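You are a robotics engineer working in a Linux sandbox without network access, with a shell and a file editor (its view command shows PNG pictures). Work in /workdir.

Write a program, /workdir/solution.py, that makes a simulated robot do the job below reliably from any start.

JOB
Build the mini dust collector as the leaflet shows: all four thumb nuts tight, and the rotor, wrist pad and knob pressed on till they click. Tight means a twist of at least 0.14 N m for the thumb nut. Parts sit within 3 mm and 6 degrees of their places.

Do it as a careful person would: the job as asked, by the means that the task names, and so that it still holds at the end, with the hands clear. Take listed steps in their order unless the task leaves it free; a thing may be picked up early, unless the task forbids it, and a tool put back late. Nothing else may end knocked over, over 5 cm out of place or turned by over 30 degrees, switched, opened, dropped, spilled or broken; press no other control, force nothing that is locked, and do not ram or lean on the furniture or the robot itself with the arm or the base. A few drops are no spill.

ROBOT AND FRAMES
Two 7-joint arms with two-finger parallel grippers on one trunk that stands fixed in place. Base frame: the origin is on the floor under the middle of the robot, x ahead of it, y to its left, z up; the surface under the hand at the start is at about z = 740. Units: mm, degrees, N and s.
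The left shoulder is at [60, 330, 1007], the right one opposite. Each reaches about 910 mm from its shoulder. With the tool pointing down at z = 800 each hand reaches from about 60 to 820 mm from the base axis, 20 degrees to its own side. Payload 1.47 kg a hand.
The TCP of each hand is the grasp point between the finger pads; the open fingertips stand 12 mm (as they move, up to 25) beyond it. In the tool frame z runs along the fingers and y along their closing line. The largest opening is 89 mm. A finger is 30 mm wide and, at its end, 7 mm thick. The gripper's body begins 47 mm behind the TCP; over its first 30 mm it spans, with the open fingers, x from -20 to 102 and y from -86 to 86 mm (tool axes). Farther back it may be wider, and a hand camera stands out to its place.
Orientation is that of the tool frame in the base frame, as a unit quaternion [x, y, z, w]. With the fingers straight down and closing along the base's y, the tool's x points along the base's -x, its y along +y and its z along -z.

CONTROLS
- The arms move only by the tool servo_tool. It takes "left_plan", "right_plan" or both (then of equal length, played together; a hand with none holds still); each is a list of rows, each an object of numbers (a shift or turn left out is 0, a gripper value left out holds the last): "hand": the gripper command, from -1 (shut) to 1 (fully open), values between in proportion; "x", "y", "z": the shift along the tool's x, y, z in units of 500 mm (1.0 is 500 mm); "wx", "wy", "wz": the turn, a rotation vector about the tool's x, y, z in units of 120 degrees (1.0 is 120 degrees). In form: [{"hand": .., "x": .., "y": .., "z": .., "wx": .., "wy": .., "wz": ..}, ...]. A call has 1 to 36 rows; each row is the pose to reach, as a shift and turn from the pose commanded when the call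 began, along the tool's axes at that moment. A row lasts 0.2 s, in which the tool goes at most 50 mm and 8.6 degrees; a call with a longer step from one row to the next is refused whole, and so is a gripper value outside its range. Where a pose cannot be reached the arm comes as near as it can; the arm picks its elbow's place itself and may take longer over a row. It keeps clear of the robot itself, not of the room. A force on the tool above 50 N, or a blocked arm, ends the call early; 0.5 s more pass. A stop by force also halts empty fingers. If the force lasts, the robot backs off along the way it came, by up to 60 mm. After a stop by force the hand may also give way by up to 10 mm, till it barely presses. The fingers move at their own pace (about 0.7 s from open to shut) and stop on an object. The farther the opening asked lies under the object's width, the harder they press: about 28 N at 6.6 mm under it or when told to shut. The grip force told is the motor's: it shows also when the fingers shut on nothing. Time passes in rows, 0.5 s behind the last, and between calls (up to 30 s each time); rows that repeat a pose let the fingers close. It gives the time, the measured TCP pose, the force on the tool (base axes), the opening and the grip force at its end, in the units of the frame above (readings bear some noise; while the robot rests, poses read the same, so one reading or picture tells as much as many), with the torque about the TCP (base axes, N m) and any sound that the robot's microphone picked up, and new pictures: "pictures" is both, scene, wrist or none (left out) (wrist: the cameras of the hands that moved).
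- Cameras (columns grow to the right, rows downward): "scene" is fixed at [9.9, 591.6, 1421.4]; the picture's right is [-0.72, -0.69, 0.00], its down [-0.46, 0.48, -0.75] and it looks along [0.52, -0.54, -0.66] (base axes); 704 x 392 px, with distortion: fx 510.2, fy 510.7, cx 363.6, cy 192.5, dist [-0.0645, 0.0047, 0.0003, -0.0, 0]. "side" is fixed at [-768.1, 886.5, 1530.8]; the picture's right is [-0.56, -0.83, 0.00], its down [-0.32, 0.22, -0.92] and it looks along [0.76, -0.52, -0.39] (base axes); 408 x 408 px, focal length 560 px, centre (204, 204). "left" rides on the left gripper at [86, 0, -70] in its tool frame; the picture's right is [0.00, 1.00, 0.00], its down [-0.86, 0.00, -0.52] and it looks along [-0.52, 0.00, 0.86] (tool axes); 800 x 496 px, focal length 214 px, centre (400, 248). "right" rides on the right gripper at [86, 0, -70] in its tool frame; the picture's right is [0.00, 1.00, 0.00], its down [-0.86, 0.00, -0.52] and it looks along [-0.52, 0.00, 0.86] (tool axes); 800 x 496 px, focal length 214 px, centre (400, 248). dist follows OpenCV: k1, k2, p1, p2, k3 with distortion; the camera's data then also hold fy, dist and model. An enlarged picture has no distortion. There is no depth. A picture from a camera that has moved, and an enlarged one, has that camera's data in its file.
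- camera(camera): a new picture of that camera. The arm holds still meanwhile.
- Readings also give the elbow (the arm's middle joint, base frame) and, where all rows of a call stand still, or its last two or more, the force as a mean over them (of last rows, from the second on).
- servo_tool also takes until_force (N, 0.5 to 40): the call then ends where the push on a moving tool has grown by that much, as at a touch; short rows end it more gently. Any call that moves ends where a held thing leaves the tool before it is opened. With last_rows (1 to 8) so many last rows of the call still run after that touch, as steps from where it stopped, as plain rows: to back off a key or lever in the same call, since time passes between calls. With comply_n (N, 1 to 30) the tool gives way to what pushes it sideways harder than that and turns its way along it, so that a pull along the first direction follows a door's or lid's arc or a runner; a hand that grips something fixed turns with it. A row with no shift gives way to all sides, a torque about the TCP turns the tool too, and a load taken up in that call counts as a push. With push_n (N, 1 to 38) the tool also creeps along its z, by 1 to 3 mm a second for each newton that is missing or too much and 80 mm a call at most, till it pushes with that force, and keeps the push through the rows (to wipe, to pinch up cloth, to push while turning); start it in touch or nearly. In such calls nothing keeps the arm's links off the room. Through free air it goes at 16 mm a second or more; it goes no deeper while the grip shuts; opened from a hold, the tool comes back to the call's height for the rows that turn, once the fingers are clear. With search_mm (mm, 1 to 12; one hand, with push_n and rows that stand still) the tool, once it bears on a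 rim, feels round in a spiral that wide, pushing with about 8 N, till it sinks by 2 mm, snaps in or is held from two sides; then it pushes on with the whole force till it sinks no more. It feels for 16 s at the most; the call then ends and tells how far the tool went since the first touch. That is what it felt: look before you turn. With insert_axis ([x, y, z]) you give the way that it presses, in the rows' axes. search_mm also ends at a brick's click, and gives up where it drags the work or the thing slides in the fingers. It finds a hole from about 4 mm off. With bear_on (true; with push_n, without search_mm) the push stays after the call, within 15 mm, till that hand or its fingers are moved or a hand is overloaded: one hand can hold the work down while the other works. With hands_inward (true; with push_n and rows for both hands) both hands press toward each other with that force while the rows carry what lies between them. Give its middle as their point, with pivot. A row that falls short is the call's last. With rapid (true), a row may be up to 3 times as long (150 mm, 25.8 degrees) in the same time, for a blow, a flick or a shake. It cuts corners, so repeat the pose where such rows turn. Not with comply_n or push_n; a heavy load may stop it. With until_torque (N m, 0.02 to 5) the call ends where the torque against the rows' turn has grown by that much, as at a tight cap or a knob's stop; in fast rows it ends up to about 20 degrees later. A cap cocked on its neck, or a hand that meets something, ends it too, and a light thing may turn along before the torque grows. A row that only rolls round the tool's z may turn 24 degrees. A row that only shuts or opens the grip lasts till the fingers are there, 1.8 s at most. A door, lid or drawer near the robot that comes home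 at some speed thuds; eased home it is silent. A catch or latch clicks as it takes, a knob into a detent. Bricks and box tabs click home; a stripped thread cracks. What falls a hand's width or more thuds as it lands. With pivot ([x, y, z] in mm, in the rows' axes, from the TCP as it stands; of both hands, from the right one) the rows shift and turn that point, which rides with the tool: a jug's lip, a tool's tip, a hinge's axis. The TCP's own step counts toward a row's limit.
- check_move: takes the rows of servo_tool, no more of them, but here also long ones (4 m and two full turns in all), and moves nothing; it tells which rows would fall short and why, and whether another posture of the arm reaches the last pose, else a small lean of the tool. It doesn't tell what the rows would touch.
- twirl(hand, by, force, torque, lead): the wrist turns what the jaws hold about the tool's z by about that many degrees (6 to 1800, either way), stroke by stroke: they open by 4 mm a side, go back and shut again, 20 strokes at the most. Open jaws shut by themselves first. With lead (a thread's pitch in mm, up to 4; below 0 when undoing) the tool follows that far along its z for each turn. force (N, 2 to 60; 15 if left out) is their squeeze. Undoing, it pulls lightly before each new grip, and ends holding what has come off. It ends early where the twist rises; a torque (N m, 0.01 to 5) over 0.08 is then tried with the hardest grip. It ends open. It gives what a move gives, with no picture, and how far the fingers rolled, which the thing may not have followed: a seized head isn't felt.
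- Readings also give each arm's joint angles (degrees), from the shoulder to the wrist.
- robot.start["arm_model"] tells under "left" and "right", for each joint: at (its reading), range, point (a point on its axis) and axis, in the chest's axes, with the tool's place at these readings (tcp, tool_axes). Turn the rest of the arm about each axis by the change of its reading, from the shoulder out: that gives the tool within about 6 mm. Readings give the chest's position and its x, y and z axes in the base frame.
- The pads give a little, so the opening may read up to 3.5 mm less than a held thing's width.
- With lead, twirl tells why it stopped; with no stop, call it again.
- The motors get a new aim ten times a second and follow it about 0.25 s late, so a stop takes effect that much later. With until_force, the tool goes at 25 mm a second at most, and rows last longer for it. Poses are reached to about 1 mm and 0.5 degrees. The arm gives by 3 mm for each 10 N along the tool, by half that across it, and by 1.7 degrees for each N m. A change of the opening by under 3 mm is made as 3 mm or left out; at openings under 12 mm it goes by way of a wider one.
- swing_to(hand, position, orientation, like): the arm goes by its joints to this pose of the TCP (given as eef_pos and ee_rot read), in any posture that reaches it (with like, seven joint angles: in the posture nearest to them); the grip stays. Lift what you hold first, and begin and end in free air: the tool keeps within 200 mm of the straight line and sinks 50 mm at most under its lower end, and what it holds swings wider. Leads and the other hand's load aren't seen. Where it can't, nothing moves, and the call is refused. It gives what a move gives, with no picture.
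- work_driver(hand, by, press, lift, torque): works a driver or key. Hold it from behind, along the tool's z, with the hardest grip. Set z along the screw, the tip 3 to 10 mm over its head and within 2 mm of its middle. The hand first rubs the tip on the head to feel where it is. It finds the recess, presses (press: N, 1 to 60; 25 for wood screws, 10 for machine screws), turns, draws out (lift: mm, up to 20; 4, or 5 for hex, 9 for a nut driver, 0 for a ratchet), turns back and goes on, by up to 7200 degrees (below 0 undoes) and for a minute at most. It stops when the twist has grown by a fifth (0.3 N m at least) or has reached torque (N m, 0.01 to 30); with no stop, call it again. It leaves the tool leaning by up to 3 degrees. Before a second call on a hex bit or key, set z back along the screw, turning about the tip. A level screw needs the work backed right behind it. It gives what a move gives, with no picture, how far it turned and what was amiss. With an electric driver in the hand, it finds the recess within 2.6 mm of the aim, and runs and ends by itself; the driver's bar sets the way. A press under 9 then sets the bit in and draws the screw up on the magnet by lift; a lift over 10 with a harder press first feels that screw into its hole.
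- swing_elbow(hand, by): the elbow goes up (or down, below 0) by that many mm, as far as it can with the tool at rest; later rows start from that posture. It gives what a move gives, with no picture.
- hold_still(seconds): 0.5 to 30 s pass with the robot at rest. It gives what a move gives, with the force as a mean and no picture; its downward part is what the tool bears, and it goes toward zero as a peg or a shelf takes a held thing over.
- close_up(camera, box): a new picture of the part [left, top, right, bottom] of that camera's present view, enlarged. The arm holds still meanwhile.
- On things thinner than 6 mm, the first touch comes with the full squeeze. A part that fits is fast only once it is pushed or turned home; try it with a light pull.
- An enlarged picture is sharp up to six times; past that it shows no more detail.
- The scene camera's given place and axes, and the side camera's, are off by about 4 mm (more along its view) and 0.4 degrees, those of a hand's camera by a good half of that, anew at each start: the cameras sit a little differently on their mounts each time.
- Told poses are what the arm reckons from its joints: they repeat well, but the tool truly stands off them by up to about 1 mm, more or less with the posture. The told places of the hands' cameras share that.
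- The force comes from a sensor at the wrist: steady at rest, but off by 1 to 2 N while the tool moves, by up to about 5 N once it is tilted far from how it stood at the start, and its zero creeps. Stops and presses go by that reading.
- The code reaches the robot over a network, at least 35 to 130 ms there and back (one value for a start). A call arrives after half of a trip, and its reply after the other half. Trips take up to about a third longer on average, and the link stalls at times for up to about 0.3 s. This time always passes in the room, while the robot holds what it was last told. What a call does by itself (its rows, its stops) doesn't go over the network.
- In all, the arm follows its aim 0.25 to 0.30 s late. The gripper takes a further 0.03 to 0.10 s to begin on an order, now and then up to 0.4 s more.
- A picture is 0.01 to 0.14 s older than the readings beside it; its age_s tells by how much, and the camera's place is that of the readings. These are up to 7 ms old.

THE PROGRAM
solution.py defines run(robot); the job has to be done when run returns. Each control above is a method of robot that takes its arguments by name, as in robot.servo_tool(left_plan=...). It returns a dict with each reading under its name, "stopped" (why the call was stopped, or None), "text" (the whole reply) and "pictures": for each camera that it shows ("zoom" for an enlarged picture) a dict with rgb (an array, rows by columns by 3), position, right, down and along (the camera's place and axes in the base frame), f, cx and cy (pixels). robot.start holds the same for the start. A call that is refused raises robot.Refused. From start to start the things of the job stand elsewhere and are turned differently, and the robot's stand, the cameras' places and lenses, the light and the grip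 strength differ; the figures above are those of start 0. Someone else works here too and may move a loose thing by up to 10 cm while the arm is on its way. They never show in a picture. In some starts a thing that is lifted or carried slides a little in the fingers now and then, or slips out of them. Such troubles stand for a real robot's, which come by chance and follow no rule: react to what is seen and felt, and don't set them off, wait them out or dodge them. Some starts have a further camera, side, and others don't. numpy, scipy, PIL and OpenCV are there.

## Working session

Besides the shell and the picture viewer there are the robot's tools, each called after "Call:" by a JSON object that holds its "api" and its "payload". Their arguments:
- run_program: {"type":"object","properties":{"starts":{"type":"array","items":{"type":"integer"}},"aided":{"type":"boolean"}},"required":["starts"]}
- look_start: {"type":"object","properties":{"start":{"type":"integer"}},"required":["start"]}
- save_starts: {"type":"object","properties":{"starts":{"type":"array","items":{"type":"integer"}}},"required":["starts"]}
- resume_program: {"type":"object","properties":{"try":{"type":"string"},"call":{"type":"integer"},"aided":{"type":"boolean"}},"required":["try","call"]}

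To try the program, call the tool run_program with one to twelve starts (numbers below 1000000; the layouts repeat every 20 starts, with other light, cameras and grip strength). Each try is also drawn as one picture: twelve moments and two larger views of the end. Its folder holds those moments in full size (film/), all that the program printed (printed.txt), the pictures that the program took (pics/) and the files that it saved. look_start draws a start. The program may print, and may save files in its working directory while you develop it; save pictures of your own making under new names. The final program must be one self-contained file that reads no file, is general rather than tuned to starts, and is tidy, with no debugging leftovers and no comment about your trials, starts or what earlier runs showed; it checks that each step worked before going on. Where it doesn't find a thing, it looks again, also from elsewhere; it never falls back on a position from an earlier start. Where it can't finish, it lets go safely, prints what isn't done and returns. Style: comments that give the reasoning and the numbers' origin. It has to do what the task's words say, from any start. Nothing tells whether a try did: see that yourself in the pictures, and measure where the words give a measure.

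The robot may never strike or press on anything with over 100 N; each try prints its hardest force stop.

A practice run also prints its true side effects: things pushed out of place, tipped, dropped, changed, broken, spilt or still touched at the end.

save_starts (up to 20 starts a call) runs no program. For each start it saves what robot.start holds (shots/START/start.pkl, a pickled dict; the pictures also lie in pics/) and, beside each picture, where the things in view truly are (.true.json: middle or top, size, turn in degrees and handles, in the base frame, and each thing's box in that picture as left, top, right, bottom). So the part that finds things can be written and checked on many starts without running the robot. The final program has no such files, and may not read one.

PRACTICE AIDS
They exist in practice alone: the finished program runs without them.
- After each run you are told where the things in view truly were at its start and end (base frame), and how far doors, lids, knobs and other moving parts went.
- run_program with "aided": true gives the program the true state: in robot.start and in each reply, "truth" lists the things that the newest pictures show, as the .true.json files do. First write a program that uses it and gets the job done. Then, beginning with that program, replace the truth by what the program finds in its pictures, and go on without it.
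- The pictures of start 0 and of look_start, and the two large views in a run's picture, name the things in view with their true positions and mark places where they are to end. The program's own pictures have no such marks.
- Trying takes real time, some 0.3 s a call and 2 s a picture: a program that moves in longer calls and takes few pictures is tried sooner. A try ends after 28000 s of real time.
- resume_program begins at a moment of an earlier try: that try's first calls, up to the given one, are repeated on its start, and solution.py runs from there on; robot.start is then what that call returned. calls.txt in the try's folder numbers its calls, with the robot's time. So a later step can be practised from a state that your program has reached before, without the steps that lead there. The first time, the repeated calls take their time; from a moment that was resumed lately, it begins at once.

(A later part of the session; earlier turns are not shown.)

Call:
{"api": "run_program", "payload": {"starts": [244,245,246,249,250,251,252,254,256,257,258,259]}}

```text
start 244: the program ran to its end; ended at 1254 s after 718 calls; force stops 0; side effects: none; picture: runs/019_start244/film.png
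truly, at the start (base frame, mm): collector base middle [545.0, -100.0, 767.0], turned -93.0 degrees; rubber damper middle [495.0, 302.0, 749.0], turned -153.0 degrees; rubber damper middle [416.0, 257.0, 752.0], turned -72.0 degrees; rubber damper middle [453.0, 279.0, 752.0], turned -72.0 degrees; rubber damper middle [410.0, 207.0, 752.0], turned -103.0 degrees; fan frame middle [581.0, 76.0, 756.0], turned -92.0 degrees; collector cover middle [481.0, -284.0, 780.0], turned -90.0 degrees; pleated filter middle [411.0, -482.0, 752.0], turned 174.0 degrees; grille middle [635.0, -515.0, 754.0], turned 154.0 degrees; thumb nut middle [497.0, 263.0, 754.0], turned -86.0 degrees; thumb nut middle [500.0, 215.0, 754.0], turned -86.0 degrees; thumb nut middle [541.0, 265.0, 754.0], turned -86.0 degrees; thumb nut middle [542.0, 187.0, 754.0], turned -91.0 degrees; fan rotor middle [452.0, 80.0, 760.0], turned -92.0 degrees; wrist pad middle [617.0, 246.0, 754.0], turned -86.0 degrees; speed knob middle [580.0, 244.0, 754.0], turned -86.0 degrees
truly, at the end (base frame, mm): collector base middle [509.0, -69.0, 767.0], turned -94.0 degrees; rubber damper middle [569.0, -115.0, 758.0], turned -102.0 degrees; rubber damper middle [575.0, -33.0, 758.0], turned -82.0 degrees; rubber damper middle [486.0, -109.0, 758.0], turned -37.0 degrees; rubber damper middle [493.0, -26.0, 758.0], turned -48.0 degrees; fan frame middle [530.0, -72.0, 774.0], turned -94.0 degrees; collector cover middle [508.0, -70.0, 789.0], turned -95.0 degrees; pleated filter middle [531.0, -70.0, 810.0], turned 85.0 degrees; grille middle [531.0, -71.0, 825.0], turned 86.0 degrees; thumb nut middle [575.0, -33.0, 792.0], turned -131.0 degrees; thumb nut middle [493.0, -27.0, 792.0], turned -87.0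 degrees; thumb nut middle [569.0, -116.0, 792.0], turned -72.0 degrees; thumb nut middle [486.0, -109.0, 792.0], turned -176.0 degrees; fan rotor middle [531.0, -72.0, 782.0], turned -129.0 degrees; wrist pad middle [446.0, -46.0, 829.0], turned -95.0 degrees; speed knob middle [441.0, -111.0, 828.0], turned -156.0 degrees
The dust collector is built.

start 245: the program ran to its end; ended at 1575 s after 827 calls; force stops 0; side effects: none; picture: runs/019_start245/film.png
truly, at the start (base frame, mm): collector base middle [542.0, -45.0, 767.0], turned -88.0 degrees; rubber damper middle [457.0, 347.0, 749.0], turned 1.0 degrees; rubber damper middle [444.0, 260.0, 752.0], turned -96.0 degrees; rubber damper middle [544.0, 349.0, 746.0], turned 43.0 degrees; rubber damper middle [377.0, 349.0, 746.0], turned 147.0 degrees; fan frame middle [587.0, 107.0, 756.0], turned 159.0 degrees; collector cover middle [527.0, -220.0, 780.0], turned -88.0 degrees; pleated filter middle [409.0, -456.0, 752.0], turned -33.0 degrees; grille middle [624.0, -456.0, 754.0], turned 153.0 degrees; thumb nut middle [496.0, 309.0, 754.0], turned -90.0 degrees; thumb nut middle [496.0, 261.0, 754.0], turned -90.0 degrees; thumb nut middle [540.0, 309.0, 754.0], turned -90.0 degrees; thumb nut middle [540.0, 261.0, 754.0], turned -90.0 degrees; fan rotor middle [432.0, 122.0, 760.0], turned -88.0 degrees; wrist pad middle [614.0, 285.0, 754.0], turned -90.0 degrees; speed knob middle [577.0, 285.0, 754.0], turned -90.0 degrees
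truly, at the end (base frame, mm): collector base middle [530.0, -38.0, 767.0], turned -88.0 degrees; rubber damper middle [512.0, -80.0, 758.0], turned -47.0 degrees; rubber damper middle [508.0, 3.0, 758.0], turned -169.0 degrees; rubber damper middle [595.0, -76.0, 758.0], turned 86.0 degrees; rubber damper middle [591.0, 7.0, 758.0], turned 177.0 degrees; fan frame middle [552.0, -37.0, 774.0], turned -177.0 degrees; collector cover middle [530.0, -38.0, 789.0], turned -88.0 degrees; pleated filter middle [553.0, -36.0, 810.0], turned -88.0 degrees; grille middle [552.0, -37.0, 825.0], turned 92.0 degrees; thumb nut middle [513.0, -80.0, 792.0], turned 176.0 degrees; thumb nut middle [509.0, 3.0, 792.0], turned 172.0 degrees; thumb nut middle [595.0, -76.0, 792.0], turned -39.0 degrees; thumb nut middle [592.0, 6.0, 792.0], turned -60.0 degrees; fan rotor middle [553.0, -38.0, 782.0], turned -138.0 degrees; wrist pad middle [465.0, -21.0, 829.0], turned -88.0 degrees; speed knob middle [468.0, -87.0, 828.0], turned -128.0 degrees
damper 3: the left arm was stopped: stopped in row 7 (left hand): the held thing left the tool; the commanded pose is now the measured one
grille: the right arm was stopped: stopped in row 5 (right hand): the held thing left the tool; the commanded pose is now the measured one
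grille: the right arm was stopped: stopped in row 6 (right hand): the held thing left the tool; the commanded pose is now the measured one
The dust collector is built.

start 246: the program ran to its end; ended at 1730 s after 962 calls; force stops 0; side effects: none; picture: runs/019_start246/film.png
truly, at the start (base frame, mm): collector base middle [643.0, -139.0, 767.0], turned -94.0 degrees; rubber damper middle [554.0, 234.0, 752.0], turned 89.0 degrees; rubber damper middle [567.0, 124.0, 749.0], turned 86.0 degrees; rubber damper middle [475.0, 248.0, 746.0], turned 149.0 degrees; rubber damper middle [476.0, 146.0, 746.0], turned -152.0 degrees; fan frame middle [677.0, 31.0, 756.0], turned 19.0 degrees; collector cover middle [624.0, -322.0, 780.0], turned -83.0 degrees; pleated filter middle [501.0, -565.0, 752.0], turned -71.0 degrees; grille middle [713.0, -495.0, 754.0], turned 17.0 degrees; thumb nut middle [596.0, 209.0, 754.0], turned -90.0 degrees; thumb nut middle [596.0, 161.0, 754.0], turned -90.0 degrees; thumb nut middle [640.0, 209.0, 754.0], turned -90.0 degrees; thumb nut middle [640.0, 161.0, 754.0], turned -90.0 degrees; fan rotor middle [556.0, 37.0, 760.0], turned -91.0 degrees; wrist pad middle [714.0, 185.0, 754.0], turned -90.0 degrees; speed knob middle [677.0, 185.0, 754.0], turned -90.0 degrees
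truly, at the end (base frame, mm): collector base middle [548.0, -102.0, 767.0], turned -94.0 degrees; rubber damper middle [532.0, -60.0, 758.0], turned 30.0 degrees; rubber damper middle [525.0, -142.0, 758.0], turned 128.0 degrees; rubber damper middle [615.0, -65.0, 758.0], turned 161.0 degrees; rubber damper middle [607.0, -148.0, 758.0], turned -144.0 degrees; fan frame middle [570.0, -104.0, 774.0], turned -4.0 degrees; collector cover middle [548.0, -102.0, 789.0], turned -94.0 degrees; pleated filter middle [571.0, -104.0, 810.0], turned -95.0 degrees; grille middle [570.0, -104.0, 825.0], turned 85.0 degrees; thumb nut middle [608.0, -148.0, 792.0], turned -159.0 degrees; thumb nut middle [615.0, -66.0, 792.0], turned -157.0 degrees; thumb nut middle [526.0, -142.0, 792.0], turned 169.0 degrees; thumb nut middle [532.0, -60.0, 792.0], turned -172.0 degrees; fan rotor middle [570.0, -105.0, 782.0], turned 179.0 degrees; wrist pad middle [486.0, -78.0, 829.0], turned -94.0 degrees; speed knob middle [480.0, -144.0, 828.0], turned -141.0 degrees
thumb nut 1: the nut is no longer where it was
thumb nut 1: the left arm was stopped: stopped in row 7 (left hand): the held thing left the tool; the commanded pose is now the measured one
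thumb nut 3: the left arm was stopped: stopped in row 5 (left hand): the held thing left the tool; the commanded pose is now the measured one
The dust collector is built.

start 249: the program ran to its end; ended at 1370 s after 727 calls; force stops 0; side effects: none; picture: runs/019_start249/film.png
truly, at the start (base frame, mm): collector base middle [626.0, -25.0, 767.0], turned -90.0 degrees; rubber damper middle [496.0, 256.0, 752.0], turned 104.0 degrees; rubber damper middle [633.0, 338.0, 752.0], turned 100.0 degrees; rubber damper middle [477.0, 292.0, 752.0], turned -146.0 degrees; rubber damper middle [479.0, 351.0, 749.0], turned 99.0 degrees; fan frame middle [642.0, 134.0, 756.0], turned -2.0 degrees; collector cover middle [541.0, -210.0, 780.0], turned -89.0 degrees; pleated filter middle [468.0, -451.0, 752.0], turned 3.0 degrees; grille middle [647.0, -408.0, 754.0], turned 20.0 degrees; thumb nut middle [552.0, 312.0, 754.0], turned -90.0 degrees; thumb nut middle [553.0, 264.0, 754.0], turned -90.0 degrees; thumb nut middle [596.0, 312.0, 754.0], turned -90.0 degrees; thumb nut middle [597.0, 264.0, 754.0], turned -90.0 degrees; fan rotor middle [501.0, 130.0, 760.0], turned -89.0 degrees; wrist pad middle [697.0, 335.0, 753.0], turned -76.0 degrees; speed knob middle [633.0, 288.0, 754.0], turned -90.0 degrees
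truly, at the end (base frame, mm): collector base middle [555.0, -11.0, 767.0], turned -90.0 degrees; rubber damper middle [535.0, -52.0, 758.0], turned 155.0 degrees; rubber damper middle [536.0, 30.0, 758.0], turned -10.0 degrees; rubber damper middle [618.0, 30.0, 758.0], turned -82.0 degrees; rubber damper middle [617.0, -53.0, 758.0], turned -7.0 degrees; fan frame middle [577.0, -12.0, 774.0], turned -90.0 degrees; collector cover middle [554.0, -11.0, 789.0], turned -90.0 degrees; pleated filter middle [577.0, -10.0, 810.0], turned 90.0 degrees; grille middle [576.0, -11.0, 825.0], turned 90.0 degrees; thumb nut middle [536.0, 30.0, 792.0], turned -97.0 degrees; thumb nut middle [618.0, 30.0, 792.0], turned -144.0 degrees; thumb nut middle [618.0, -53.0, 792.0], turned -150.0 degrees; thumb nut middle [535.0, -52.0, 792.0], turned -43.0 degrees; fan rotor middle [577.0, -12.0, 782.0], turned -134.0 degrees; wrist pad middle [490.0, 8.0, 829.0], turned -90.0 degrees; speed knob middle [490.0, -58.0, 828.0], turned 133.0 degrees
The dust collector is built.

start 250: the program ran to its end; ended at 1509 s after 800 calls; force stops 0; side effects: none; picture: runs/019_start250/film.png
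truly, at the start (base frame, mm): collector base middle [656.0, -156.0, 767.0], turned -93.0 degrees; rubber damper middle [466.0, 134.0, 746.0], turned 113.0 degrees; rubber damper middle [476.0, 236.0, 746.0], turned 24.0 degrees; rubber damper middle [561.0, 158.0, 752.0], turned 126.0 degrees; rubber damper middle [676.0, 146.0, 752.0], turned 123.0 degrees; fan frame middle [628.0, 4.0, 756.0], turned -89.0 degrees; collector cover middle [635.0, -318.0, 780.0], turned -90.0 degrees; pleated filter middle [519.0, -540.0, 752.0], turned -100.0 degrees; grille middle [724.0, -516.0, 754.0], turned -148.0 degrees; thumb nut middle [596.0, 209.0, 754.0], turned -90.0 degrees; thumb nut middle [596.0, 161.0, 754.0], turned -90.0 degrees; thumb nut middle [640.0, 209.0, 754.0], turned -90.0 degrees; thumb nut middle [640.0, 161.0, 754.0], turned -90.0 degrees; fan rotor middle [499.0, 1.0, 760.0], turned -89.0 degrees; wrist pad middle [714.0, 185.0, 754.0], turned -90.0 degrees; speed knob middle [677.0, 185.0, 754.0], turned -90.0 degrees
truly, at the end (base frame, mm): collector base middle [527.0, -146.0, 767.0], turned -93.0 degrees; rubber damper middle [592.0, -108.0, 758.0], turned -137.0 degrees; rubber damper middle [588.0, -190.0, 758.0], turned 36.0 degrees; rubber damper middle [509.0, -104.0, 758.0], turned 62.0 degrees; rubber damper middle [505.0, -186.0, 758.0], turned 45.0 degrees; fan frame middle [548.0, -148.0, 774.0], turned -3.0 degrees; collector cover middle [527.0, -146.0, 789.0], turned -93.0 degrees; pleated filter middle [550.0, -148.0, 810.0], turned -92.0 degrees; grille middle [549.0, -147.0, 825.0], turned -93.0 degrees; thumb nut middle [510.0, -104.0, 792.0], turned 156.0 degrees; thumb nut middle [592.0, -108.0, 792.0], turned -142.0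 degrees; thumb nut middle [506.0, -186.0, 792.0], turned -84.0 degrees; thumb nut middle [588.0, -190.0, 792.0], turned 168.0 degrees; fan rotor middle [549.0, -147.0, 782.0], turned -60.0 degrees; wrist pad middle [464.0, -124.0, 829.0], turned -93.0 degrees; speed knob middle [461.0, -190.0, 828.0], turned -141.0 degrees
The dust collector is built.

start 251: the program ran to its end; ended at 1496 s after 798 calls; force stops 0; side effects: none; picture: runs/019_start251/film.png
truly, at the start (base frame, mm): collector base middle [530.0, -33.0, 767.0], turned -87.0 degrees; rubber damper middle [432.0, 345.0, 752.0], turned 15.0 degrees; rubber damper middle [385.0, 247.0, 752.0], turned 142.0 degrees; rubber damper middle [315.0, 317.0, 747.0], turned -83.0 degrees; rubber damper middle [378.0, 350.0, 749.0], turned 59.0 degrees; fan frame middle [521.0, 143.0, 756.0], turned -90.0 degrees; collector cover middle [442.0, -208.0, 780.0], turned -80.0 degrees; pleated filter middle [348.0, -461.0, 752.0], turned 135.0 degrees; grille middle [580.0, -462.0, 754.0], turned -139.0 degrees; thumb nut middle [441.0, 320.0, 754.0], turned -84.0 degrees; thumb nut middle [432.0, 254.0, 754.0], turned -8.0 degrees; thumb nut middle [485.0, 325.0, 754.0], turned -84.0 degrees; thumb nut middle [495.0, 260.0, 754.0], turned 78.0 degrees; fan rotor middle [392.0, 142.0, 760.0], turned -90.0 degrees; wrist pad middle [561.0, 309.0, 754.0], turned -84.0 degrees; speed knob middle [524.0, 305.0, 754.0], turned -84.0 degrees
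truly, at the end (base frame, mm): collector base middle [528.0, -33.0, 767.0], turned -86.0 degrees; rubber damper middle [589.0, 13.0, 758.0], turned -126.0 degrees; rubber damper middle [507.0, 7.0, 758.0], turned 58.0 degrees; rubber damper middle [594.0, -70.0, 758.0], turned -49.0 degrees; rubber damper middle [512.0, -76.0, 758.0], turned -73.0 degrees; fan frame middle [551.0, -32.0, 774.0], turned 4.0 degrees; collector cover middle [528.0, -34.0, 789.0], turned -86.0 degrees; pleated filter middle [551.0, -32.0, 810.0], turned 94.0 degrees; grille middle [550.0, -32.0, 825.0], turned -86.0 degrees; thumb nut middle [594.0, -70.0, 792.0], turned 138.0 degrees; thumb nut middle [506.0, 7.0, 792.0], turned -36.0 degrees; thumb nut middle [512.0, -76.0, 792.0], turned -142.0 degrees; thumb nut middle [589.0, 12.0, 792.0], turned -38.0 degrees; fan rotor middle [551.0, -33.0, 782.0], turned -175.0 degrees; wrist pad middle [463.0, -19.0, 829.0], turned -86.0 degrees; speed knob middle [467.0, -85.0, 828.0], turned -131.0 degrees
The dust collector is built.

start 252: the program ran to its end; ended at 1357 s after 760 calls; force stops 0; side effects: none; picture: runs/019_start252/film.png
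truly, at the start (base frame, mm): collector base middle [619.0, -90.0, 767.0], turned -91.0 degrees; rubber damper middle [547.0, 310.0, 747.0], turned 176.0 degrees; rubber damper middle [480.0, 294.0, 752.0], turned 12.0 degrees; rubber damper middle [407.0, 207.0, 746.0], turned 149.0 degrees; rubber damper middle [446.0, 179.0, 747.0], turned -6.0 degrees; fan frame middle [610.0, 129.0, 756.0], turned 92.0 degrees; collector cover middle [583.0, -261.0, 780.0], turned -95.0 degrees; pleated filter middle [438.0, -441.0, 752.0], turned -81.0 degrees; grille middle [615.0, -454.0, 754.0], turned 57.0 degrees; thumb nut middle [547.0, 266.0, 754.0], turned -92.0 degrees; thumb nut middle [527.0, 194.0, 754.0], turned 117.0 degrees; thumb nut middle [591.0, 264.0, 754.0], turned -92.0 degrees; thumb nut middle [569.0, 229.0, 754.0], turned 78.0 degrees; fan rotor middle [493.0, 80.0, 760.0], turned -90.0 degrees; wrist pad middle [664.0, 237.0, 754.0], turned -92.0 degrees; speed knob middle [612.0, 210.0, 754.0], turned -1.0 degrees
truly, at the end (base frame, mm): collector base middle [515.0, -62.0, 767.0], turned -92.0 degrees; rubber damper middle [494.0, -104.0, 758.0], turned -40.0 degrees; rubber damper middle [579.0, -24.0, 758.0], turned -8.0 degrees; rubber damper middle [497.0, -20.0, 758.0], turned 113.0 degrees; rubber damper middle [576.0, -105.0, 758.0], turned -144.0 degrees; fan frame middle [537.0, -63.0, 774.0], turned 178.0 degrees; collector cover middle [515.0, -63.0, 789.0], turned -92.0 degrees; pleated filter middle [537.0, -62.0, 810.0], turned -92.0 degrees; grille middle [537.0, -63.0, 825.0], turned 88.0 degrees; thumb nut middle [579.0, -23.0, 792.0], turned -113.0 degrees; thumb nut middle [497.0, -21.0, 792.0], turned 45.0 degrees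; thumb nut middle [494.0, -103.0, 792.0], turned 138.0 degrees; thumb nut middle [577.0, -106.0, 792.0], turned 77.0 degrees; fan rotor middle [538.0, -64.0, 782.0], turned -147.0 degrees; wrist pad middle [451.0, -42.0, 829.0], turned -92.0 degrees; speed knob middle [449.0, -107.0, 828.0], turned -18.0 degrees
The dust collector is built.

start 254: the program ran to its end; ended at 1367 s after 809 calls; force stops 0; side effects: none; picture: runs/019_start254/film.png
truly, at the start (base frame, mm): collector base middle [551.0, -53.0, 767.0], turned -86.0 degrees; rubber damper middle [435.0, 231.0, 752.0], turned -5.0 degrees; rubber damper middle [397.0, 254.0, 752.0], turned 118.0 degrees; rubber damper middle [406.0, 354.0, 747.0], turned 2.0 degrees; rubber damper middle [575.0, 321.0, 752.0], turned 144.0 degrees; fan frame middle [579.0, 117.0, 756.0], turned -86.0 degrees; collector cover middle [535.0, -218.0, 780.0], turned -90.0 degrees; pleated filter middle [441.0, -465.0, 752.0], turned -75.0 degrees; grille middle [625.0, -435.0, 754.0], turned 167.0 degrees; thumb nut middle [500.0, 356.0, 751.0], turned 5.0 degrees; thumb nut middle [480.0, 269.0, 754.0], turned 53.0 degrees; thumb nut middle [540.0, 309.0, 754.0], turned -90.0 degrees; thumb nut middle [540.0, 261.0, 754.0], turned -90.0 degrees; fan rotor middle [450.0, 108.0, 760.0], turned -86.0 degrees; wrist pad middle [614.0, 285.0, 754.0], turned -90.0 degrees; speed knob middle [577.0, 285.0, 754.0], turned -90.0 degrees
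truly, at the end (base frame, mm): collector base middle [536.0, -40.0, 767.0], turned -86.0 degrees; rubber damper middle [596.0, 5.0, 758.0], turned 73.0 degrees; rubber damper middle [514.0, 0.0, 758.0], turned 79.0 degrees; rubber damper middle [602.0, -77.0, 758.0], turned -61.0 degrees; rubber damper middle [520.0, -82.0, 758.0], turned 105.0 degrees; fan frame middle [558.0, -39.0, 774.0], turned 4.0 degrees; collector cover middle [536.0, -40.0, 789.0], turned -86.0 degrees; pleated filter middle [558.0, -37.0, 810.0], turned -86.0 degrees; grille middle [559.0, -38.0, 825.0], turned 94.0 degrees; thumb nut middle [602.0, -77.0, 792.0], turned 6.0 degrees; thumb nut middle [514.0, 0.0, 792.0], turned 18.0 degrees; thumb nut middle [596.0, 6.0, 792.0], turned -65.0 degrees; thumb nut middle [520.0, -82.0, 792.0], turned 150.0 degrees; fan rotor middle [559.0, -39.0, 782.0], turned -148.0 degrees; wrist pad middle [471.0, -26.0, 829.0], turned -86.0 degrees; speed knob middle [476.0, -91.0, 828.0], turned -124.0 degrees
The dust collector is built.

start 256: the program ran to its end; ended at 1575 s after 832 calls; force stops 0; side effects: none; picture: runs/019_start256/film.png
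truly, at the start (base frame, mm): collector base middle [649.0, -152.0, 767.0], turned -94.0 degrees; rubber damper middle [587.0, 120.0, 746.0], turned 100.0 degrees; rubber damper middle [455.0, 135.0, 746.0], turned 83.0 degrees; rubber damper middle [512.0, 208.0, 752.0], turned -160.0 degrees; rubber damper middle [552.0, 161.0, 752.0], turned -90.0 degrees; fan frame middle [644.0, 18.0, 756.0], turned -88.0 degrees; collector cover middle [630.0, -327.0, 780.0], turned -91.0 degrees; pleated filter middle [488.0, -567.0, 752.0], turned -91.0 degrees; grille middle [743.0, -565.0, 754.0], turned 161.0 degrees; thumb nut middle [596.0, 209.0, 754.0], turned -90.0 degrees; thumb nut middle [596.0, 161.0, 754.0], turned -90.0 degrees; thumb nut middle [640.0, 209.0, 754.0], turned -90.0 degrees; thumb nut middle [640.0, 161.0, 754.0], turned -90.0 degrees; fan rotor middle [515.0, 14.0, 760.0], turned -88.0 degrees; wrist pad middle [714.0, 185.0, 754.0], turned -90.0 degrees; speed knob middle [677.0, 185.0, 754.0], turned -90.0 degrees
truly, at the end (base frame, mm): collector base middle [525.0, -148.0, 767.0], turned -95.0 degrees; rubber damper middle [585.0, -195.0, 758.0], turned 32.0 degrees; rubber damper middle [509.0, -106.0, 758.0], turned 20.0 degrees; rubber damper middle [591.0, -113.0, 758.0], turned -125.0 degrees; rubber damper middle [502.0, -187.0, 758.0], turned -108.0 degrees; fan frame middle [546.0, -150.0, 774.0], turned -95.0 degrees; collector cover middle [525.0, -148.0, 789.0], turned -95.0 degrees; pleated filter middle [548.0, -149.0, 810.0], turned -95.0 degrees; grille middle [546.0, -149.0, 825.0], turned -95.0 degrees; thumb nut middle [502.0, -187.0, 792.0], turned 169.0 degrees; thumb nut middle [510.0, -105.0, 792.0], turned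 166.0 degrees; thumb nut middle [584.0, -195.0, 792.0], turned -26.0 degrees; thumb nut middle [592.0, -113.0, 792.0], turned 166.0 degrees; fan rotor middle [547.0, -151.0, 782.0], turned -113.0 degrees; wrist pad middle [463.0, -123.0, 829.0], turned -95.0 degrees; speed knob middle [457.0, -189.0, 828.0], turned -138.0 degrees
The dust collector is built.

start 257: the program ran to its end; ended at 1463 s after 809 calls; force stops 0; side effects: none; picture: runs/019_start257/film.png
truly, at the start (base frame, mm): collector base middle [722.0, -30.0, 767.0], turned -92.0 degrees; rubber damper middle [608.0, 310.0, 752.0], turned -55.0 degrees; rubber damper middle [539.0, 241.0, 752.0], turned -77.0 degrees; rubber damper middle [593.0, 217.0, 747.0], turned -173.0 degrees; rubber damper middle [573.0, 262.0, 752.0], turned 54.0 degrees; fan frame middle [722.0, 130.0, 756.0], turned -90.0 degrees; collector cover middle [670.0, -216.0, 780.0], turned -83.0 degrees; pleated filter middle [559.0, -461.0, 752.0], turned -14.0 degrees; grille middle [734.0, -424.0, 754.0], turned 69.0 degrees; thumb nut middle [646.0, 309.0, 754.0], turned -90.0 degrees; thumb nut middle [646.0, 261.0, 754.0], turned -90.0 degrees; thumb nut middle [682.0, 315.0, 754.0], turned 5.0 degrees; thumb nut middle [690.0, 261.0, 754.0], turned -90.0 degrees; fan rotor middle [593.0, 130.0, 760.0], turned -90.0 degrees; wrist pad middle [777.0, 342.0, 754.0], turned 99.0 degrees; speed knob middle [720.0, 347.0, 752.0], turned 94.0 degrees
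truly, at the end (base frame, mm): collector base middle [576.0, -18.0, 767.0], turned -91.0 degrees; rubber damper middle [556.0, -59.0, 758.0], turned -13.0 degrees; rubber damper middle [640.0, 21.0, 758.0], turned -95.0 degrees; rubber damper middle [638.0, -60.0, 758.0], turned 167.0 degrees; rubber damper middle [558.0, 24.0, 758.0], turned 35.0 degrees; fan frame middle [599.0, -19.0, 774.0], turned -91.0 degrees; collector cover middle [576.0, -18.0, 789.0], turned -91.0 degrees; pleated filter middle [599.0, -18.0, 810.0], turned -91.0 degrees; grille middle [599.0, -18.0, 825.0], turned 89.0 degrees; thumb nut middle [556.0, -59.0, 792.0], turned -163.0 degrees; thumb nut middle [558.0, 23.0, 792.0], turned -90.0 degrees; thumb nut middle [639.0, -61.0, 792.0], turned -110.0 degrees; thumb nut middle [640.0, 22.0, 792.0], turned -138.0 degrees; fan rotor middle [599.0, -19.0, 782.0], turned -125.0 degrees; wrist pad middle [513.0, 2.0, 829.0], turned 89.0 degrees; speed knob middle [511.0, -64.0, 828.0], turned 135.0 degrees
damper 3: the left arm was stopped: stopped in row 7 (left hand): the held thing left the tool; the commanded pose is now the measured one
The dust collector is built.

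start 258: the program ran to its end; ended at 1871 s after 971 calls; force stops 0; side effects: none; picture: runs/019_start258/film.png
truly, at the start (base frame, mm): collector base middle [553.0, 6.0, 767.0], turned -93.0 degrees; rubber damper middle [392.0, 289.0, 752.0], turned -30.0 degrees; rubber damper middle [430.0, 268.0, 747.0], turned 174.0 degrees; rubber damper middle [462.0, 398.0, 746.0], turned 151.0 degrees; rubber damper middle [537.0, 271.0, 746.0], turned 5.0 degrees; fan frame middle [596.0, 156.0, 756.0], turned 104.0 degrees; collector cover middle [533.0, -160.0, 780.0], turned -90.0 degrees; pleated filter middle [412.0, -384.0, 752.0], turned -8.0 degrees; grille middle [571.0, -365.0, 754.0], turned 171.0 degrees; thumb nut middle [496.0, 359.0, 754.0], turned -90.0 degrees; thumb nut middle [496.0, 311.0, 754.0], turned -90.0 degrees; thumb nut middle [540.0, 359.0, 754.0], turned -90.0 degrees; thumb nut middle [540.0, 311.0, 754.0], turned -90.0 degrees; fan rotor middle [443.0, 180.0, 760.0], turned -90.0 degrees; wrist pad middle [614.0, 335.0, 754.0], turned -90.0 degrees; speed knob middle [577.0, 335.0, 754.0], turned -90.0 degrees
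truly, at the end (base frame, mm): collector base middle [550.0, 6.0, 767.0], turned -93.0 degrees; rubber damper middle [533.0, 48.0, 758.0], turned 24.0 degrees; rubber damper middle [611.0, -40.0, 758.0], turned 11.0 degrees; rubber damper middle [529.0, -35.0, 758.0], turned 30.0 degrees; rubber damper middle [615.0, 43.0, 758.0], turned 60.0 degrees; fan frame middle [572.0, 4.0, 774.0], turned 87.0 degrees; collector cover middle [550.0, 5.0, 789.0], turned -93.0 degrees; pleated filter middle [573.0, 4.0, 810.0], turned -93.0 degrees; grille middle [572.0, 5.0, 825.0], turned 87.0 degrees; thumb nut middle [533.0, 48.0, 792.0], turned -100.0 degrees; thumb nut middle [528.0, -34.0, 792.0], turned -148.0 degrees; thumb nut middle [615.0, 43.0, 792.0], turned -93.0 degrees; thumb nut middle [611.0, -39.0, 792.0], turned 0.0 degrees; fan rotor middle [572.0, 3.0, 782.0], turned 139.0 degrees; wrist pad middle [487.0, 28.0, 829.0], turned -93.0 degrees; speed knob middle [484.0, -38.0, 828.0], turned -146.0 degrees
thumb nut 4: the nut is no longer where it was
thumb nut 4: the left arm was stopped: stopped in row 6 (left hand): the held thing left the tool; the commanded pose is now the measured one
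thumb nut 4: the right arm was stopped: stopped in row 11 (right hand): the held thing left the tool; the commanded pose is now the measured one
thumb nut 4: the nut is no longer where it was
The dust collector is built.

start 259: the program ran to its end; ended at 1347 s after 753 calls; force stops 0; side effects: none; picture: runs/019_start259/film.png
truly, at the start (base frame, mm): collector base middle [507.0, -143.0, 767.0], turned -99.0 degrees; rubber damper middle [359.0, 256.0, 747.0], turned -178.0 degrees; rubber damper middle [320.0, 180.0, 747.0], turned -86.0 degrees; rubber damper middle [328.0, 147.0, 749.0], turned 16.0 degrees; rubber damper middle [475.0, 123.0, 749.0], turned -179.0 degrees; fan frame middle [522.0, 30.0, 756.0], turned -90.0 degrees; collector cover middle [439.0, -315.0, 780.0], turned -90.0 degrees; pleated filter middle [353.0, -483.0, 752.0], turned 12.0 degrees; grille middle [566.0, -528.0, 754.0], turned 110.0 degrees; thumb nut middle [446.0, 209.0, 754.0], turned -90.0 degrees; thumb nut middle [446.0, 161.0, 754.0], turned -90.0 degrees; thumb nut middle [490.0, 209.0, 754.0], turned -90.0 degrees; thumb nut middle [490.0, 161.0, 754.0], turned -90.0 degrees; fan rotor middle [393.0, 30.0, 760.0], turned -90.0 degrees; wrist pad middle [564.0, 185.0, 754.0], turned -90.0 degrees; speed knob middle [527.0, 185.0, 754.0], turned -90.0 degrees
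truly, at the end (base frame, mm): collector base middle [458.0, -125.0, 767.0], turned -101.0 degrees; rubber damper middle [512.0, -177.0, 758.0], turned 111.0 degrees; rubber damper middle [431.0, -162.0, 758.0], turned 161.0 degrees; rubber damper middle [527.0, -97.0, 758.0], turned 38.0 degrees; rubber damper middle [447.0, -81.0, 758.0], turned -129.0 degrees; fan frame middle [480.0, -130.0, 774.0], turned -11.0 degrees; collector cover middle [457.0, -125.0, 789.0], turned -101.0 degrees; pleated filter middle [479.0, -128.0, 810.0], turned 79.0 degrees; grille middle [480.0, -129.0, 825.0], turned 79.0 degrees; thumb nut middle [431.0, -162.0, 792.0], turned -84.0 degrees; thumb nut middle [447.0, -81.0, 792.0], turned -114.0 degrees; thumb nut middle [528.0, -97.0, 792.0], turned -107.0 degrees; thumb nut middle [512.0, -178.0, 792.0], turned -151.0 degrees; fan rotor middle [481.0, -130.0, 782.0], turned -130.0 degrees; wrist pad middle [398.0, -94.0, 829.0], turned -101.0 degrees; speed knob middle [386.0, -159.0, 828.0], turned -157.0 degrees
The dust collector is built.
```

```bash
cd /workdir && cp solution.py /tmp/sol_019.py && mkdir -p bak && cp -r src bak/src_019 && for d in runs/019_*; do echo "$d tw: $(grep '<< twist' $d/log.txt | cut -d' ' -f3 | tr '\n' ' ') snaps $(grep -c -i -E 'heard.*(snap|click)' $d/log.txt) other: $(grep -o -i -E 'heard.*' $d/log.txt | grep -v -i snap | sort | uniq -c | tr '\n' ' ' | cut -c1-80) insp: $(grep '<< inspect' $d/log.txt | awk '{printf "%.1f ",$3}') $(tail -1 $d/log.txt)"; done; grep -n -E '^(!!|Not found)' runs/019_*/log.txt | cut -c1-150; cat runs/019_start258/printed.txt | tail -5 | cut -c1-300
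```

```text
runs/019_start244 tw: 0.19 0.22 0.19 0.2  snaps 3 other:  insp: -0.1 0.1 -0.6 -0.1 0.3 6.0 -0.1 5.5 0.4 5.8 -0.4 4.3 -0.1 0.3 -0.3 0.1 0.2 0.1 1.1 -0.1 0.8 -0.2  real time 2120 cpu 69
runs/019_start245 tw: 0.2 0.21 0.19 0.21  snaps 3 other:  insp: 0.0 0.0 0.1 0.0 0.3 5.8 0.5 5.8 -0.0 6.2 0.1 6.0 0.2 0.7 -0.5 0.5 0.1 0.3 1.8 0.8 1.7 0.8  real time 2409 cpu 106
runs/019_start246 tw: 0.22 0.01 0.02 0.03 0.19 0.2 0.21  snaps 3 other:  insp: 0.0 0.4 -0.2 0.1 0.1 5.9 -0.2 6.2 -0.1 6.0 0.2 5.7 -0.3 0.9 -0.4 0.1 0.1 0.1 1.4 -0.1 0.5 0.1  real time 2653 cpu 113
runs/019_start249 tw: 0.2 0.01 0.19 0.21 0.2  snaps 3 other:  insp: -0.1 -0.3 -0.1 0.0 -0.2 5.8 0.1 6.1 0.1 5.9 -0.2 5.7 0.0 0.6 -0.6 0.1 0.2 -0.1 1.2 0.0 1.6 0.2  real time 2236 cpu 67
runs/019_start250 tw: 0.2 0.2 0.25 0.22  snaps 3 other:  insp: -0.3 -0.1 0.0 0.0 -0.4 5.9 -0.3 5.7 -0.2 5.5 -0.9 5.6 0.8 1.3 -0.1 0.1 0.2 0.1 1.5 0.4 1.2 -0.2  real time 2289 cpu 74
runs/019_start251 tw: 0.02 0.19 0.01 0.01 0.02 0.25 0.02 0.02 0.25 0.22  snaps 3 other:  insp: -0.3 -0.0 0.1 0.1 0.1 5.9 0.3 6.0 0.3 6.3 0.4 6.0 0.4 1.2 0.1 0.1 -0.1 0.1 1.6 0.4 1.3 0.3  real time 2477 cpu 73
runs/019_start252 tw: 0.01 0.23 0.04 0.26 0.24 0.2  snaps 3 other:  insp: -0.1 0.3 -0.1 0.8 0.0 5.9 -0.2 6.5 0.3 6.2 -0.4 6.4 0.0 1.2 -0.3 0.0 0.3 0.1 1.3 -0.1 1.5 -0.0  real time 2322 cpu 76
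runs/019_start254 tw: 0.25 0.19 0.21 0.19  snaps 3 other:  insp: -0.3 -0.1 -0.1 0.1 0.1 5.8 0.0 6.3 0.2 5.9 0.0 6.4 0.4 1.0 -0.5 0.5 0.3 0.7 1.2 0.1 0.9 -0.3  real time 2298 cpu 82
runs/019_start256 tw: 0.19 0.19 0.18 0.29  snaps 3 other:  insp: -0.6 -0.3 -0.4 -0.3 -0.5 5.6 -0.3 4.9 -0.7 5.4 -0.8 5.6 -0.8 1.4 0.2 0.2 -0.0 0.8 1.4 0.1 1.2 0.0  real time 2427 cpu 79
runs/019_start257 tw: 0.2 0.03 0.24 0.04 0.01 0.26 0.21  snaps 3 other:  insp: 0.1 0.1 -0.2 0.1 0.1 5.8 -0.3 6.3 0.0 6.0 0.1 6.5 0.4 0.8 -0.5 0.2 0.1 0.1 1.0 -0.3 1.1 -0.2  real time 2344 cpu 83
runs/019_start258 tw: 0.2 0.2 0.2 0.2  snaps 3 other:  insp: -0.6 -0.6 -0.6 0.3 0.0 5.6 -0.2 5.3 -0.4 6.0 -0.6 6.2 -0.6 0.7 -0.7 0.4 0.2 0.2 1.7 -0.2 1.3 0.3  real time 2752 cpu 144
runs/019_start259 tw: 0.19 0.2 0.2 0.22  snaps 3 other:  insp: 0.0 -0.1 -0.5 -0.0 -0.1 6.1 0.1 6.3 -0.4 6.0 0.1 6.3 0.3 1.0 -0.3 0.4 -0.0 -0.0 1.3 0.3 1.7 0.1  real time 2213 cpu 80
runs/019_start245/log.txt:204:!! TROUBLE set_in the left arm was stopped: stopped in row 7 (left hand): the held thing left the tool; the commanded po
runs/019_start245/log.txt:1012:!! TROUBLE set_in the right arm was stopped: stopped in row 5 (right hand): the held thing left the tool; the commanded
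runs/019_start245/log.txt:1063:!! TROUBLE set_in the right arm was stopped: stopped in row 6 (right hand): the held thing left the tool; the commanded
runs/019_start246/log.txt:352:!! TROUBLE take_hold the nut is no longer where it was
runs/019_start246/log.txt:418:!! TROUBLE set_in the left arm was stopped: stopped in row 7 (left hand): the held thing left the tool; the commanded po
runs/019_start246/log.txt:757:!! TROUBLE set_in the left arm was stopped: stopped in row 5 (left hand): the held thing left the tool; the commanded po
runs/019_start257/log.txt:196:!! TROUBLE set_in the left arm was stopped: stopped in row 7 (left hand): the held thing left the tool; the commanded po
runs/019_start258/log.txt:714:!! TROUBLE take_hold the nut is no longer where it was
runs/019_start258/log.txt:767:!! TROUBLE set_in the left arm was stopped: stopped in row 6 (left hand): the held thing left the tool; the commanded po
runs/019_start258/log.txt:843:!! TROUBLE put_down the right arm was stopped: stopped in row 11 (right hand): the held thing left the tool; the command
runs/019_start258/log.txt:944:!! TROUBLE take_hold the nut is no longer where it was
thumb nut 4: the nut is no longer where it was
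thumb nut 4: the left arm was stopped: stopped in row 6 (left hand): the held thing left the tool; the commanded pose is now the measured one
thumb nut 4: the right arm was stopped: stopped in row 11 (right hand): the held thing left the tool; the commanded pose is now the measured one
thumb nut 4: the nut is no longer where it was
The dust collector is built.
```

View /workdir/runs/019_start258/film.png

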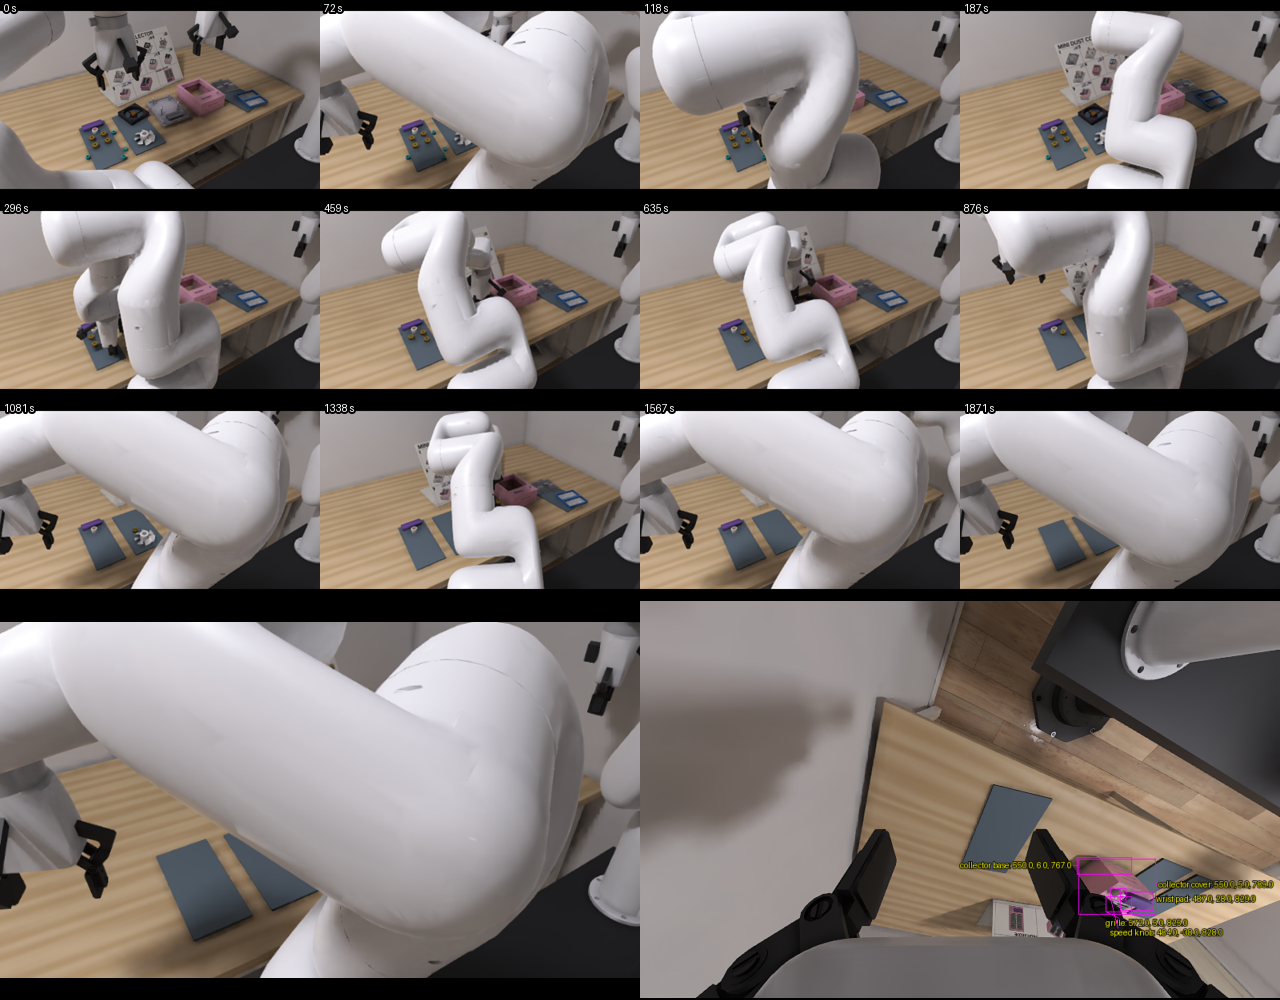

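```bash
cd /workdir && cat tools/ln.sh; for x in "246 338 352" "258 698 714" "258 925 944"; do set -- $x; echo "== $x"; sed -n "$2,$3p" runs/019_start$1/log.txt | grep -v -E '^#[0-9]+ [0-9.]+s' | cut -c1-170; done; grep -n -E "find nut|locate nut" runs/019_start246/log.txt | head -12 | cut -c1-150;  grep -n -E "find nut|locate nut|take_hold nut|put_down" runs/019_start258/log.txt | tail -22 | cut -c1-150
```

```text
#!/bin/bash
# ln.sh START FROMLINE TOLINE [width] : compact log between line numbers, without travel and survey calls
d=$(ls -d /workdir/runs/*_start$1 | tail -1)
sed -n $2,$3p $d/log.txt | grep -v "close_up\|camera \| g89 \| n3 p \|^>> meas\|fit base\|fit cover\|>> scan_work\|>> free_h" | sed -E 's/ T \[[^]]*\]//; s/until_force=/uf/; s/, /,/g; s/ +/ /g; s/\((left|right) hand\): //; s/ [0-9.]+s ([lr]) / \1 /' | cut -c1-${4:-160}
== 246 338 352
>> fit thumb nut 1   cpu37
>> scan nut cpu37
#196 close_up left [249, 111, 414, 277]
#198 close_up left [385, 109, 557, 281]
   locate nut [640.03 161.5  745.98] y-2.6 t0.0 moved 0.5 s0.84 R[ 0.  -0.  -2.6]
   locate nut [639.96 209.53 746.07] y-3.9 t0.0 moved 0.5 s0.86 R[ 0.   0.  -3.9]
   locate knob [677.19 185.57 745.85] y6.0 t0.0 moved 0.9 s0.88 R[-0.  0.  6.]
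>> take_hold nut left cost0.7 p0 o0 open36 [596.18 209.46 774.38] y-139.3 t180.0 cpu41
#201 close_up left [358, 230, 441, 313]
   fit nut [596.18 212.46 745.82] y-0.7 t0.0 d [0. 0. 0.] [ 0. -0. -0.] s0.00 n163 R[ 0.  -0.  -0.7]
!! TROUBLE take_hold the nut is no longer where it was
== 258 698 714
>> inspect left thumb nut 3 nut cpu60
>> scan_work left cpu60
#464 close_up left [212, 81, 440, 309]
#466 close_up left [358, 80, 587, 309]
   fit base [550.43   5.45 739.77] y-93.1 t0.0 d [-0.16 -0.76 -0.01] [-0.   0.  -0.3] s0.90 n341 R[ -0.    0.  -93.1]
   fit base [550.43   5.45 739.77] y-93.1 t0.0 d [-0. -0. -0.] [-0.  0. -0.] s0.90 n341 R[ -0.    0.  -93.1]
   fit nut [528.81 -34.43 783.2 ] y11.9 t0.8 d [-0.1   0.33  0.43] [-0.3  0.7 -0. ] s0.82 n326 R[-0.3  0.7 11.9]
<< inspect -0.569
>> fit thumb nut 4   cpu60
>> take_hold nut left cost0.7 p0 o0 open36 [540.02 310.77 773.85] y69.9 t180.0 cpu60
#469 close_up left [357, 230, 440, 312]
   fit nut [542.77 306.88 745.26] y-1.9 t0.1 d [-0.26 -0.88 -0.03] [-0.  -0.1 -0. ] s0.21 n163 R[-0.  -0.1 -1.9]
!! TROUBLE take_hold the nut is no longer where it was
== 258 925 944
>> put_down left  cpu106
>> scan nut cpu106
#622 close_up left [236, 104, 415, 283]
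#624 close_up left [383, 104, 562, 283]
   locate nut [533.5  193.91 748.74] y72.2 t41.9 moved 17.8 s0.55 R[ 10.3 -44.   74.5]
>> take_hold nut left cost3.3 p0 o-9 open36 [525.93 184.12 776.01] y-127.7 t138.1 cpu109
#628 close_up left [357, 257, 440, 340]
   fit nut [533.18 193.43 748.73] y71.9 t41.9 d [-0.35  0.54 -0.01] [-0.1 -0.1 -0.3] s0.44 n163 R[ 10.1 -44.   74.3]
!! TROUBLE take_hold the nut is no longer where it was
42:   find nut [640. 162. 754.] [596. 162. 754.] [640. 210. 754.] [596. 210. 754.]
97:   locate nut [596.18 209.46 745.82] y-0.7 t0.0 moved 0.6 s0.84 R[ 0.  -0.  -0.7]
116:   locate nut [595.97 161.27 745.95] y2.8 t0.0 moved 0.7 s0.88 R[ 0.  -0.   2.8]
344:   locate nut [640.03 161.5  745.98] y-2.6 t0.0 moved 0.5 s0.84 R[ 0.  -0.  -2.6]
345:   locate nut [639.96 209.53 746.07] y-3.9 t0.0 moved 0.5 s0.86 R[ 0.   0.  -3.9]
374:   find nut [596. 162. 754.] [640. 162. 754.] [640. 210. 754.] [532. 186. 754.]
383:   locate nut [596.23 161.31 746.18] y2.4 t0.0 moved 0.7 s0.86 R[ 0.  -0.   2.4]
384:   locate nut [640.15 161.35 746.19] y3.8 t0.0 moved 0.7 s0.86 R[ 0.  -0.   3.8]
390:   locate nut [640.05 209.17 745.67] y-4.8 t0.0 moved 0.9 s0.84 R[ 0.  -0.  -4.8]
397:   locate nut [531.25 185.66 745.89] y3.6 t0.0 moved 0.8 s0.80 R[0.  0.  3.6]
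442:   find nut [596. 162. 754.] [640. 162. 754.] [640. 210. 754.] [532. 122. 748.]
452:   locate nut [596.17 161.31 746.34] y-5.7 t0.0 moved 0.8 s0.83 R[ 0.  -0.  -5.7]
828:   locate nut [590.96 151.35 761.47] y61.2 t178.2 moved 14.0 s0.85 R[  90.9 -153.8   -1.9]
829:>> take_hold nut right cost11.4 p-120 o-11 open36 [575.87 154.31 773.77] y168.9 t121.8 cpu88
841:>> put_down right  cpu88
843:!! TROUBLE put_down the right arm was stopped: stopped in row 11 (right hand): the held thing left the tool; the commanded pose is now the measure
864:   find nut [498. 194. 751.]
872:   locate nut [497.7  193.6  761.42] y-147.7 t178.8 moved 18.4 s0.84 R[172.7  50.    1.8]
873:>> take_hold nut left cost11.2 p0 o0 open33 [497.87 193.62 775.  ] y-165.0 t180.0 cpu100
883:>> put_down left  cpu100
897:   locate nut [529.65 190.18 760.8 ] y144.5 t179.2 moved 14.7 s0.85 R[-170.7   54.7    0.3]
898:>> take_hold nut left cost9.0 p-180 o0 open36 [529.64 190.02 772.36] y84.9 t179.2 cpu103
907:>> put_down left  cpu103
917:   locate nut [529.81 190.33 761.02] y-21.3 t179.4 moved 0.8 s0.85 R[ 33.2 176.5   0.7]
918:>> take_hold nut left cost11.6 p-120 o-11 open36 [535.61 204.88 772.98] y68.0 t120.5 cpu105
927:>> put_down left  cpu106
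937:   locate nut [533.5  193.91 748.74] y72.2 t41.9 moved 17.8 s0.55 R[ 10.3 -44.   74.5]
938:>> take_hold nut left cost3.3 p0 o-9 open36 [525.93 184.12 776.01] y-127.7 t138.1 cpu109
967:   find nut [528. 186. 754.]
976:   locate nut [527.36 177.47 756.44] y81.3 t90.2 moved 13.5 s0.93 R[-88.6  16.6   1.7]
977:>> take_hold nut left cost6.9 p-30 o-9 open36 [531.36 201.37 774.95] y80.5 t119.8 cpu123
986:>> put_down left  cpu123
1001:   locate nut [532.26 189.01 745.55] y158.1 t0.0 moved 2.5 s0.85 R[  0.   -0.  158.1]
1009:>> take_hold nut left cost1.4 p0 o0 open36 [532.26 189.01 774.11] y159.3 t180.0 cpu125
```

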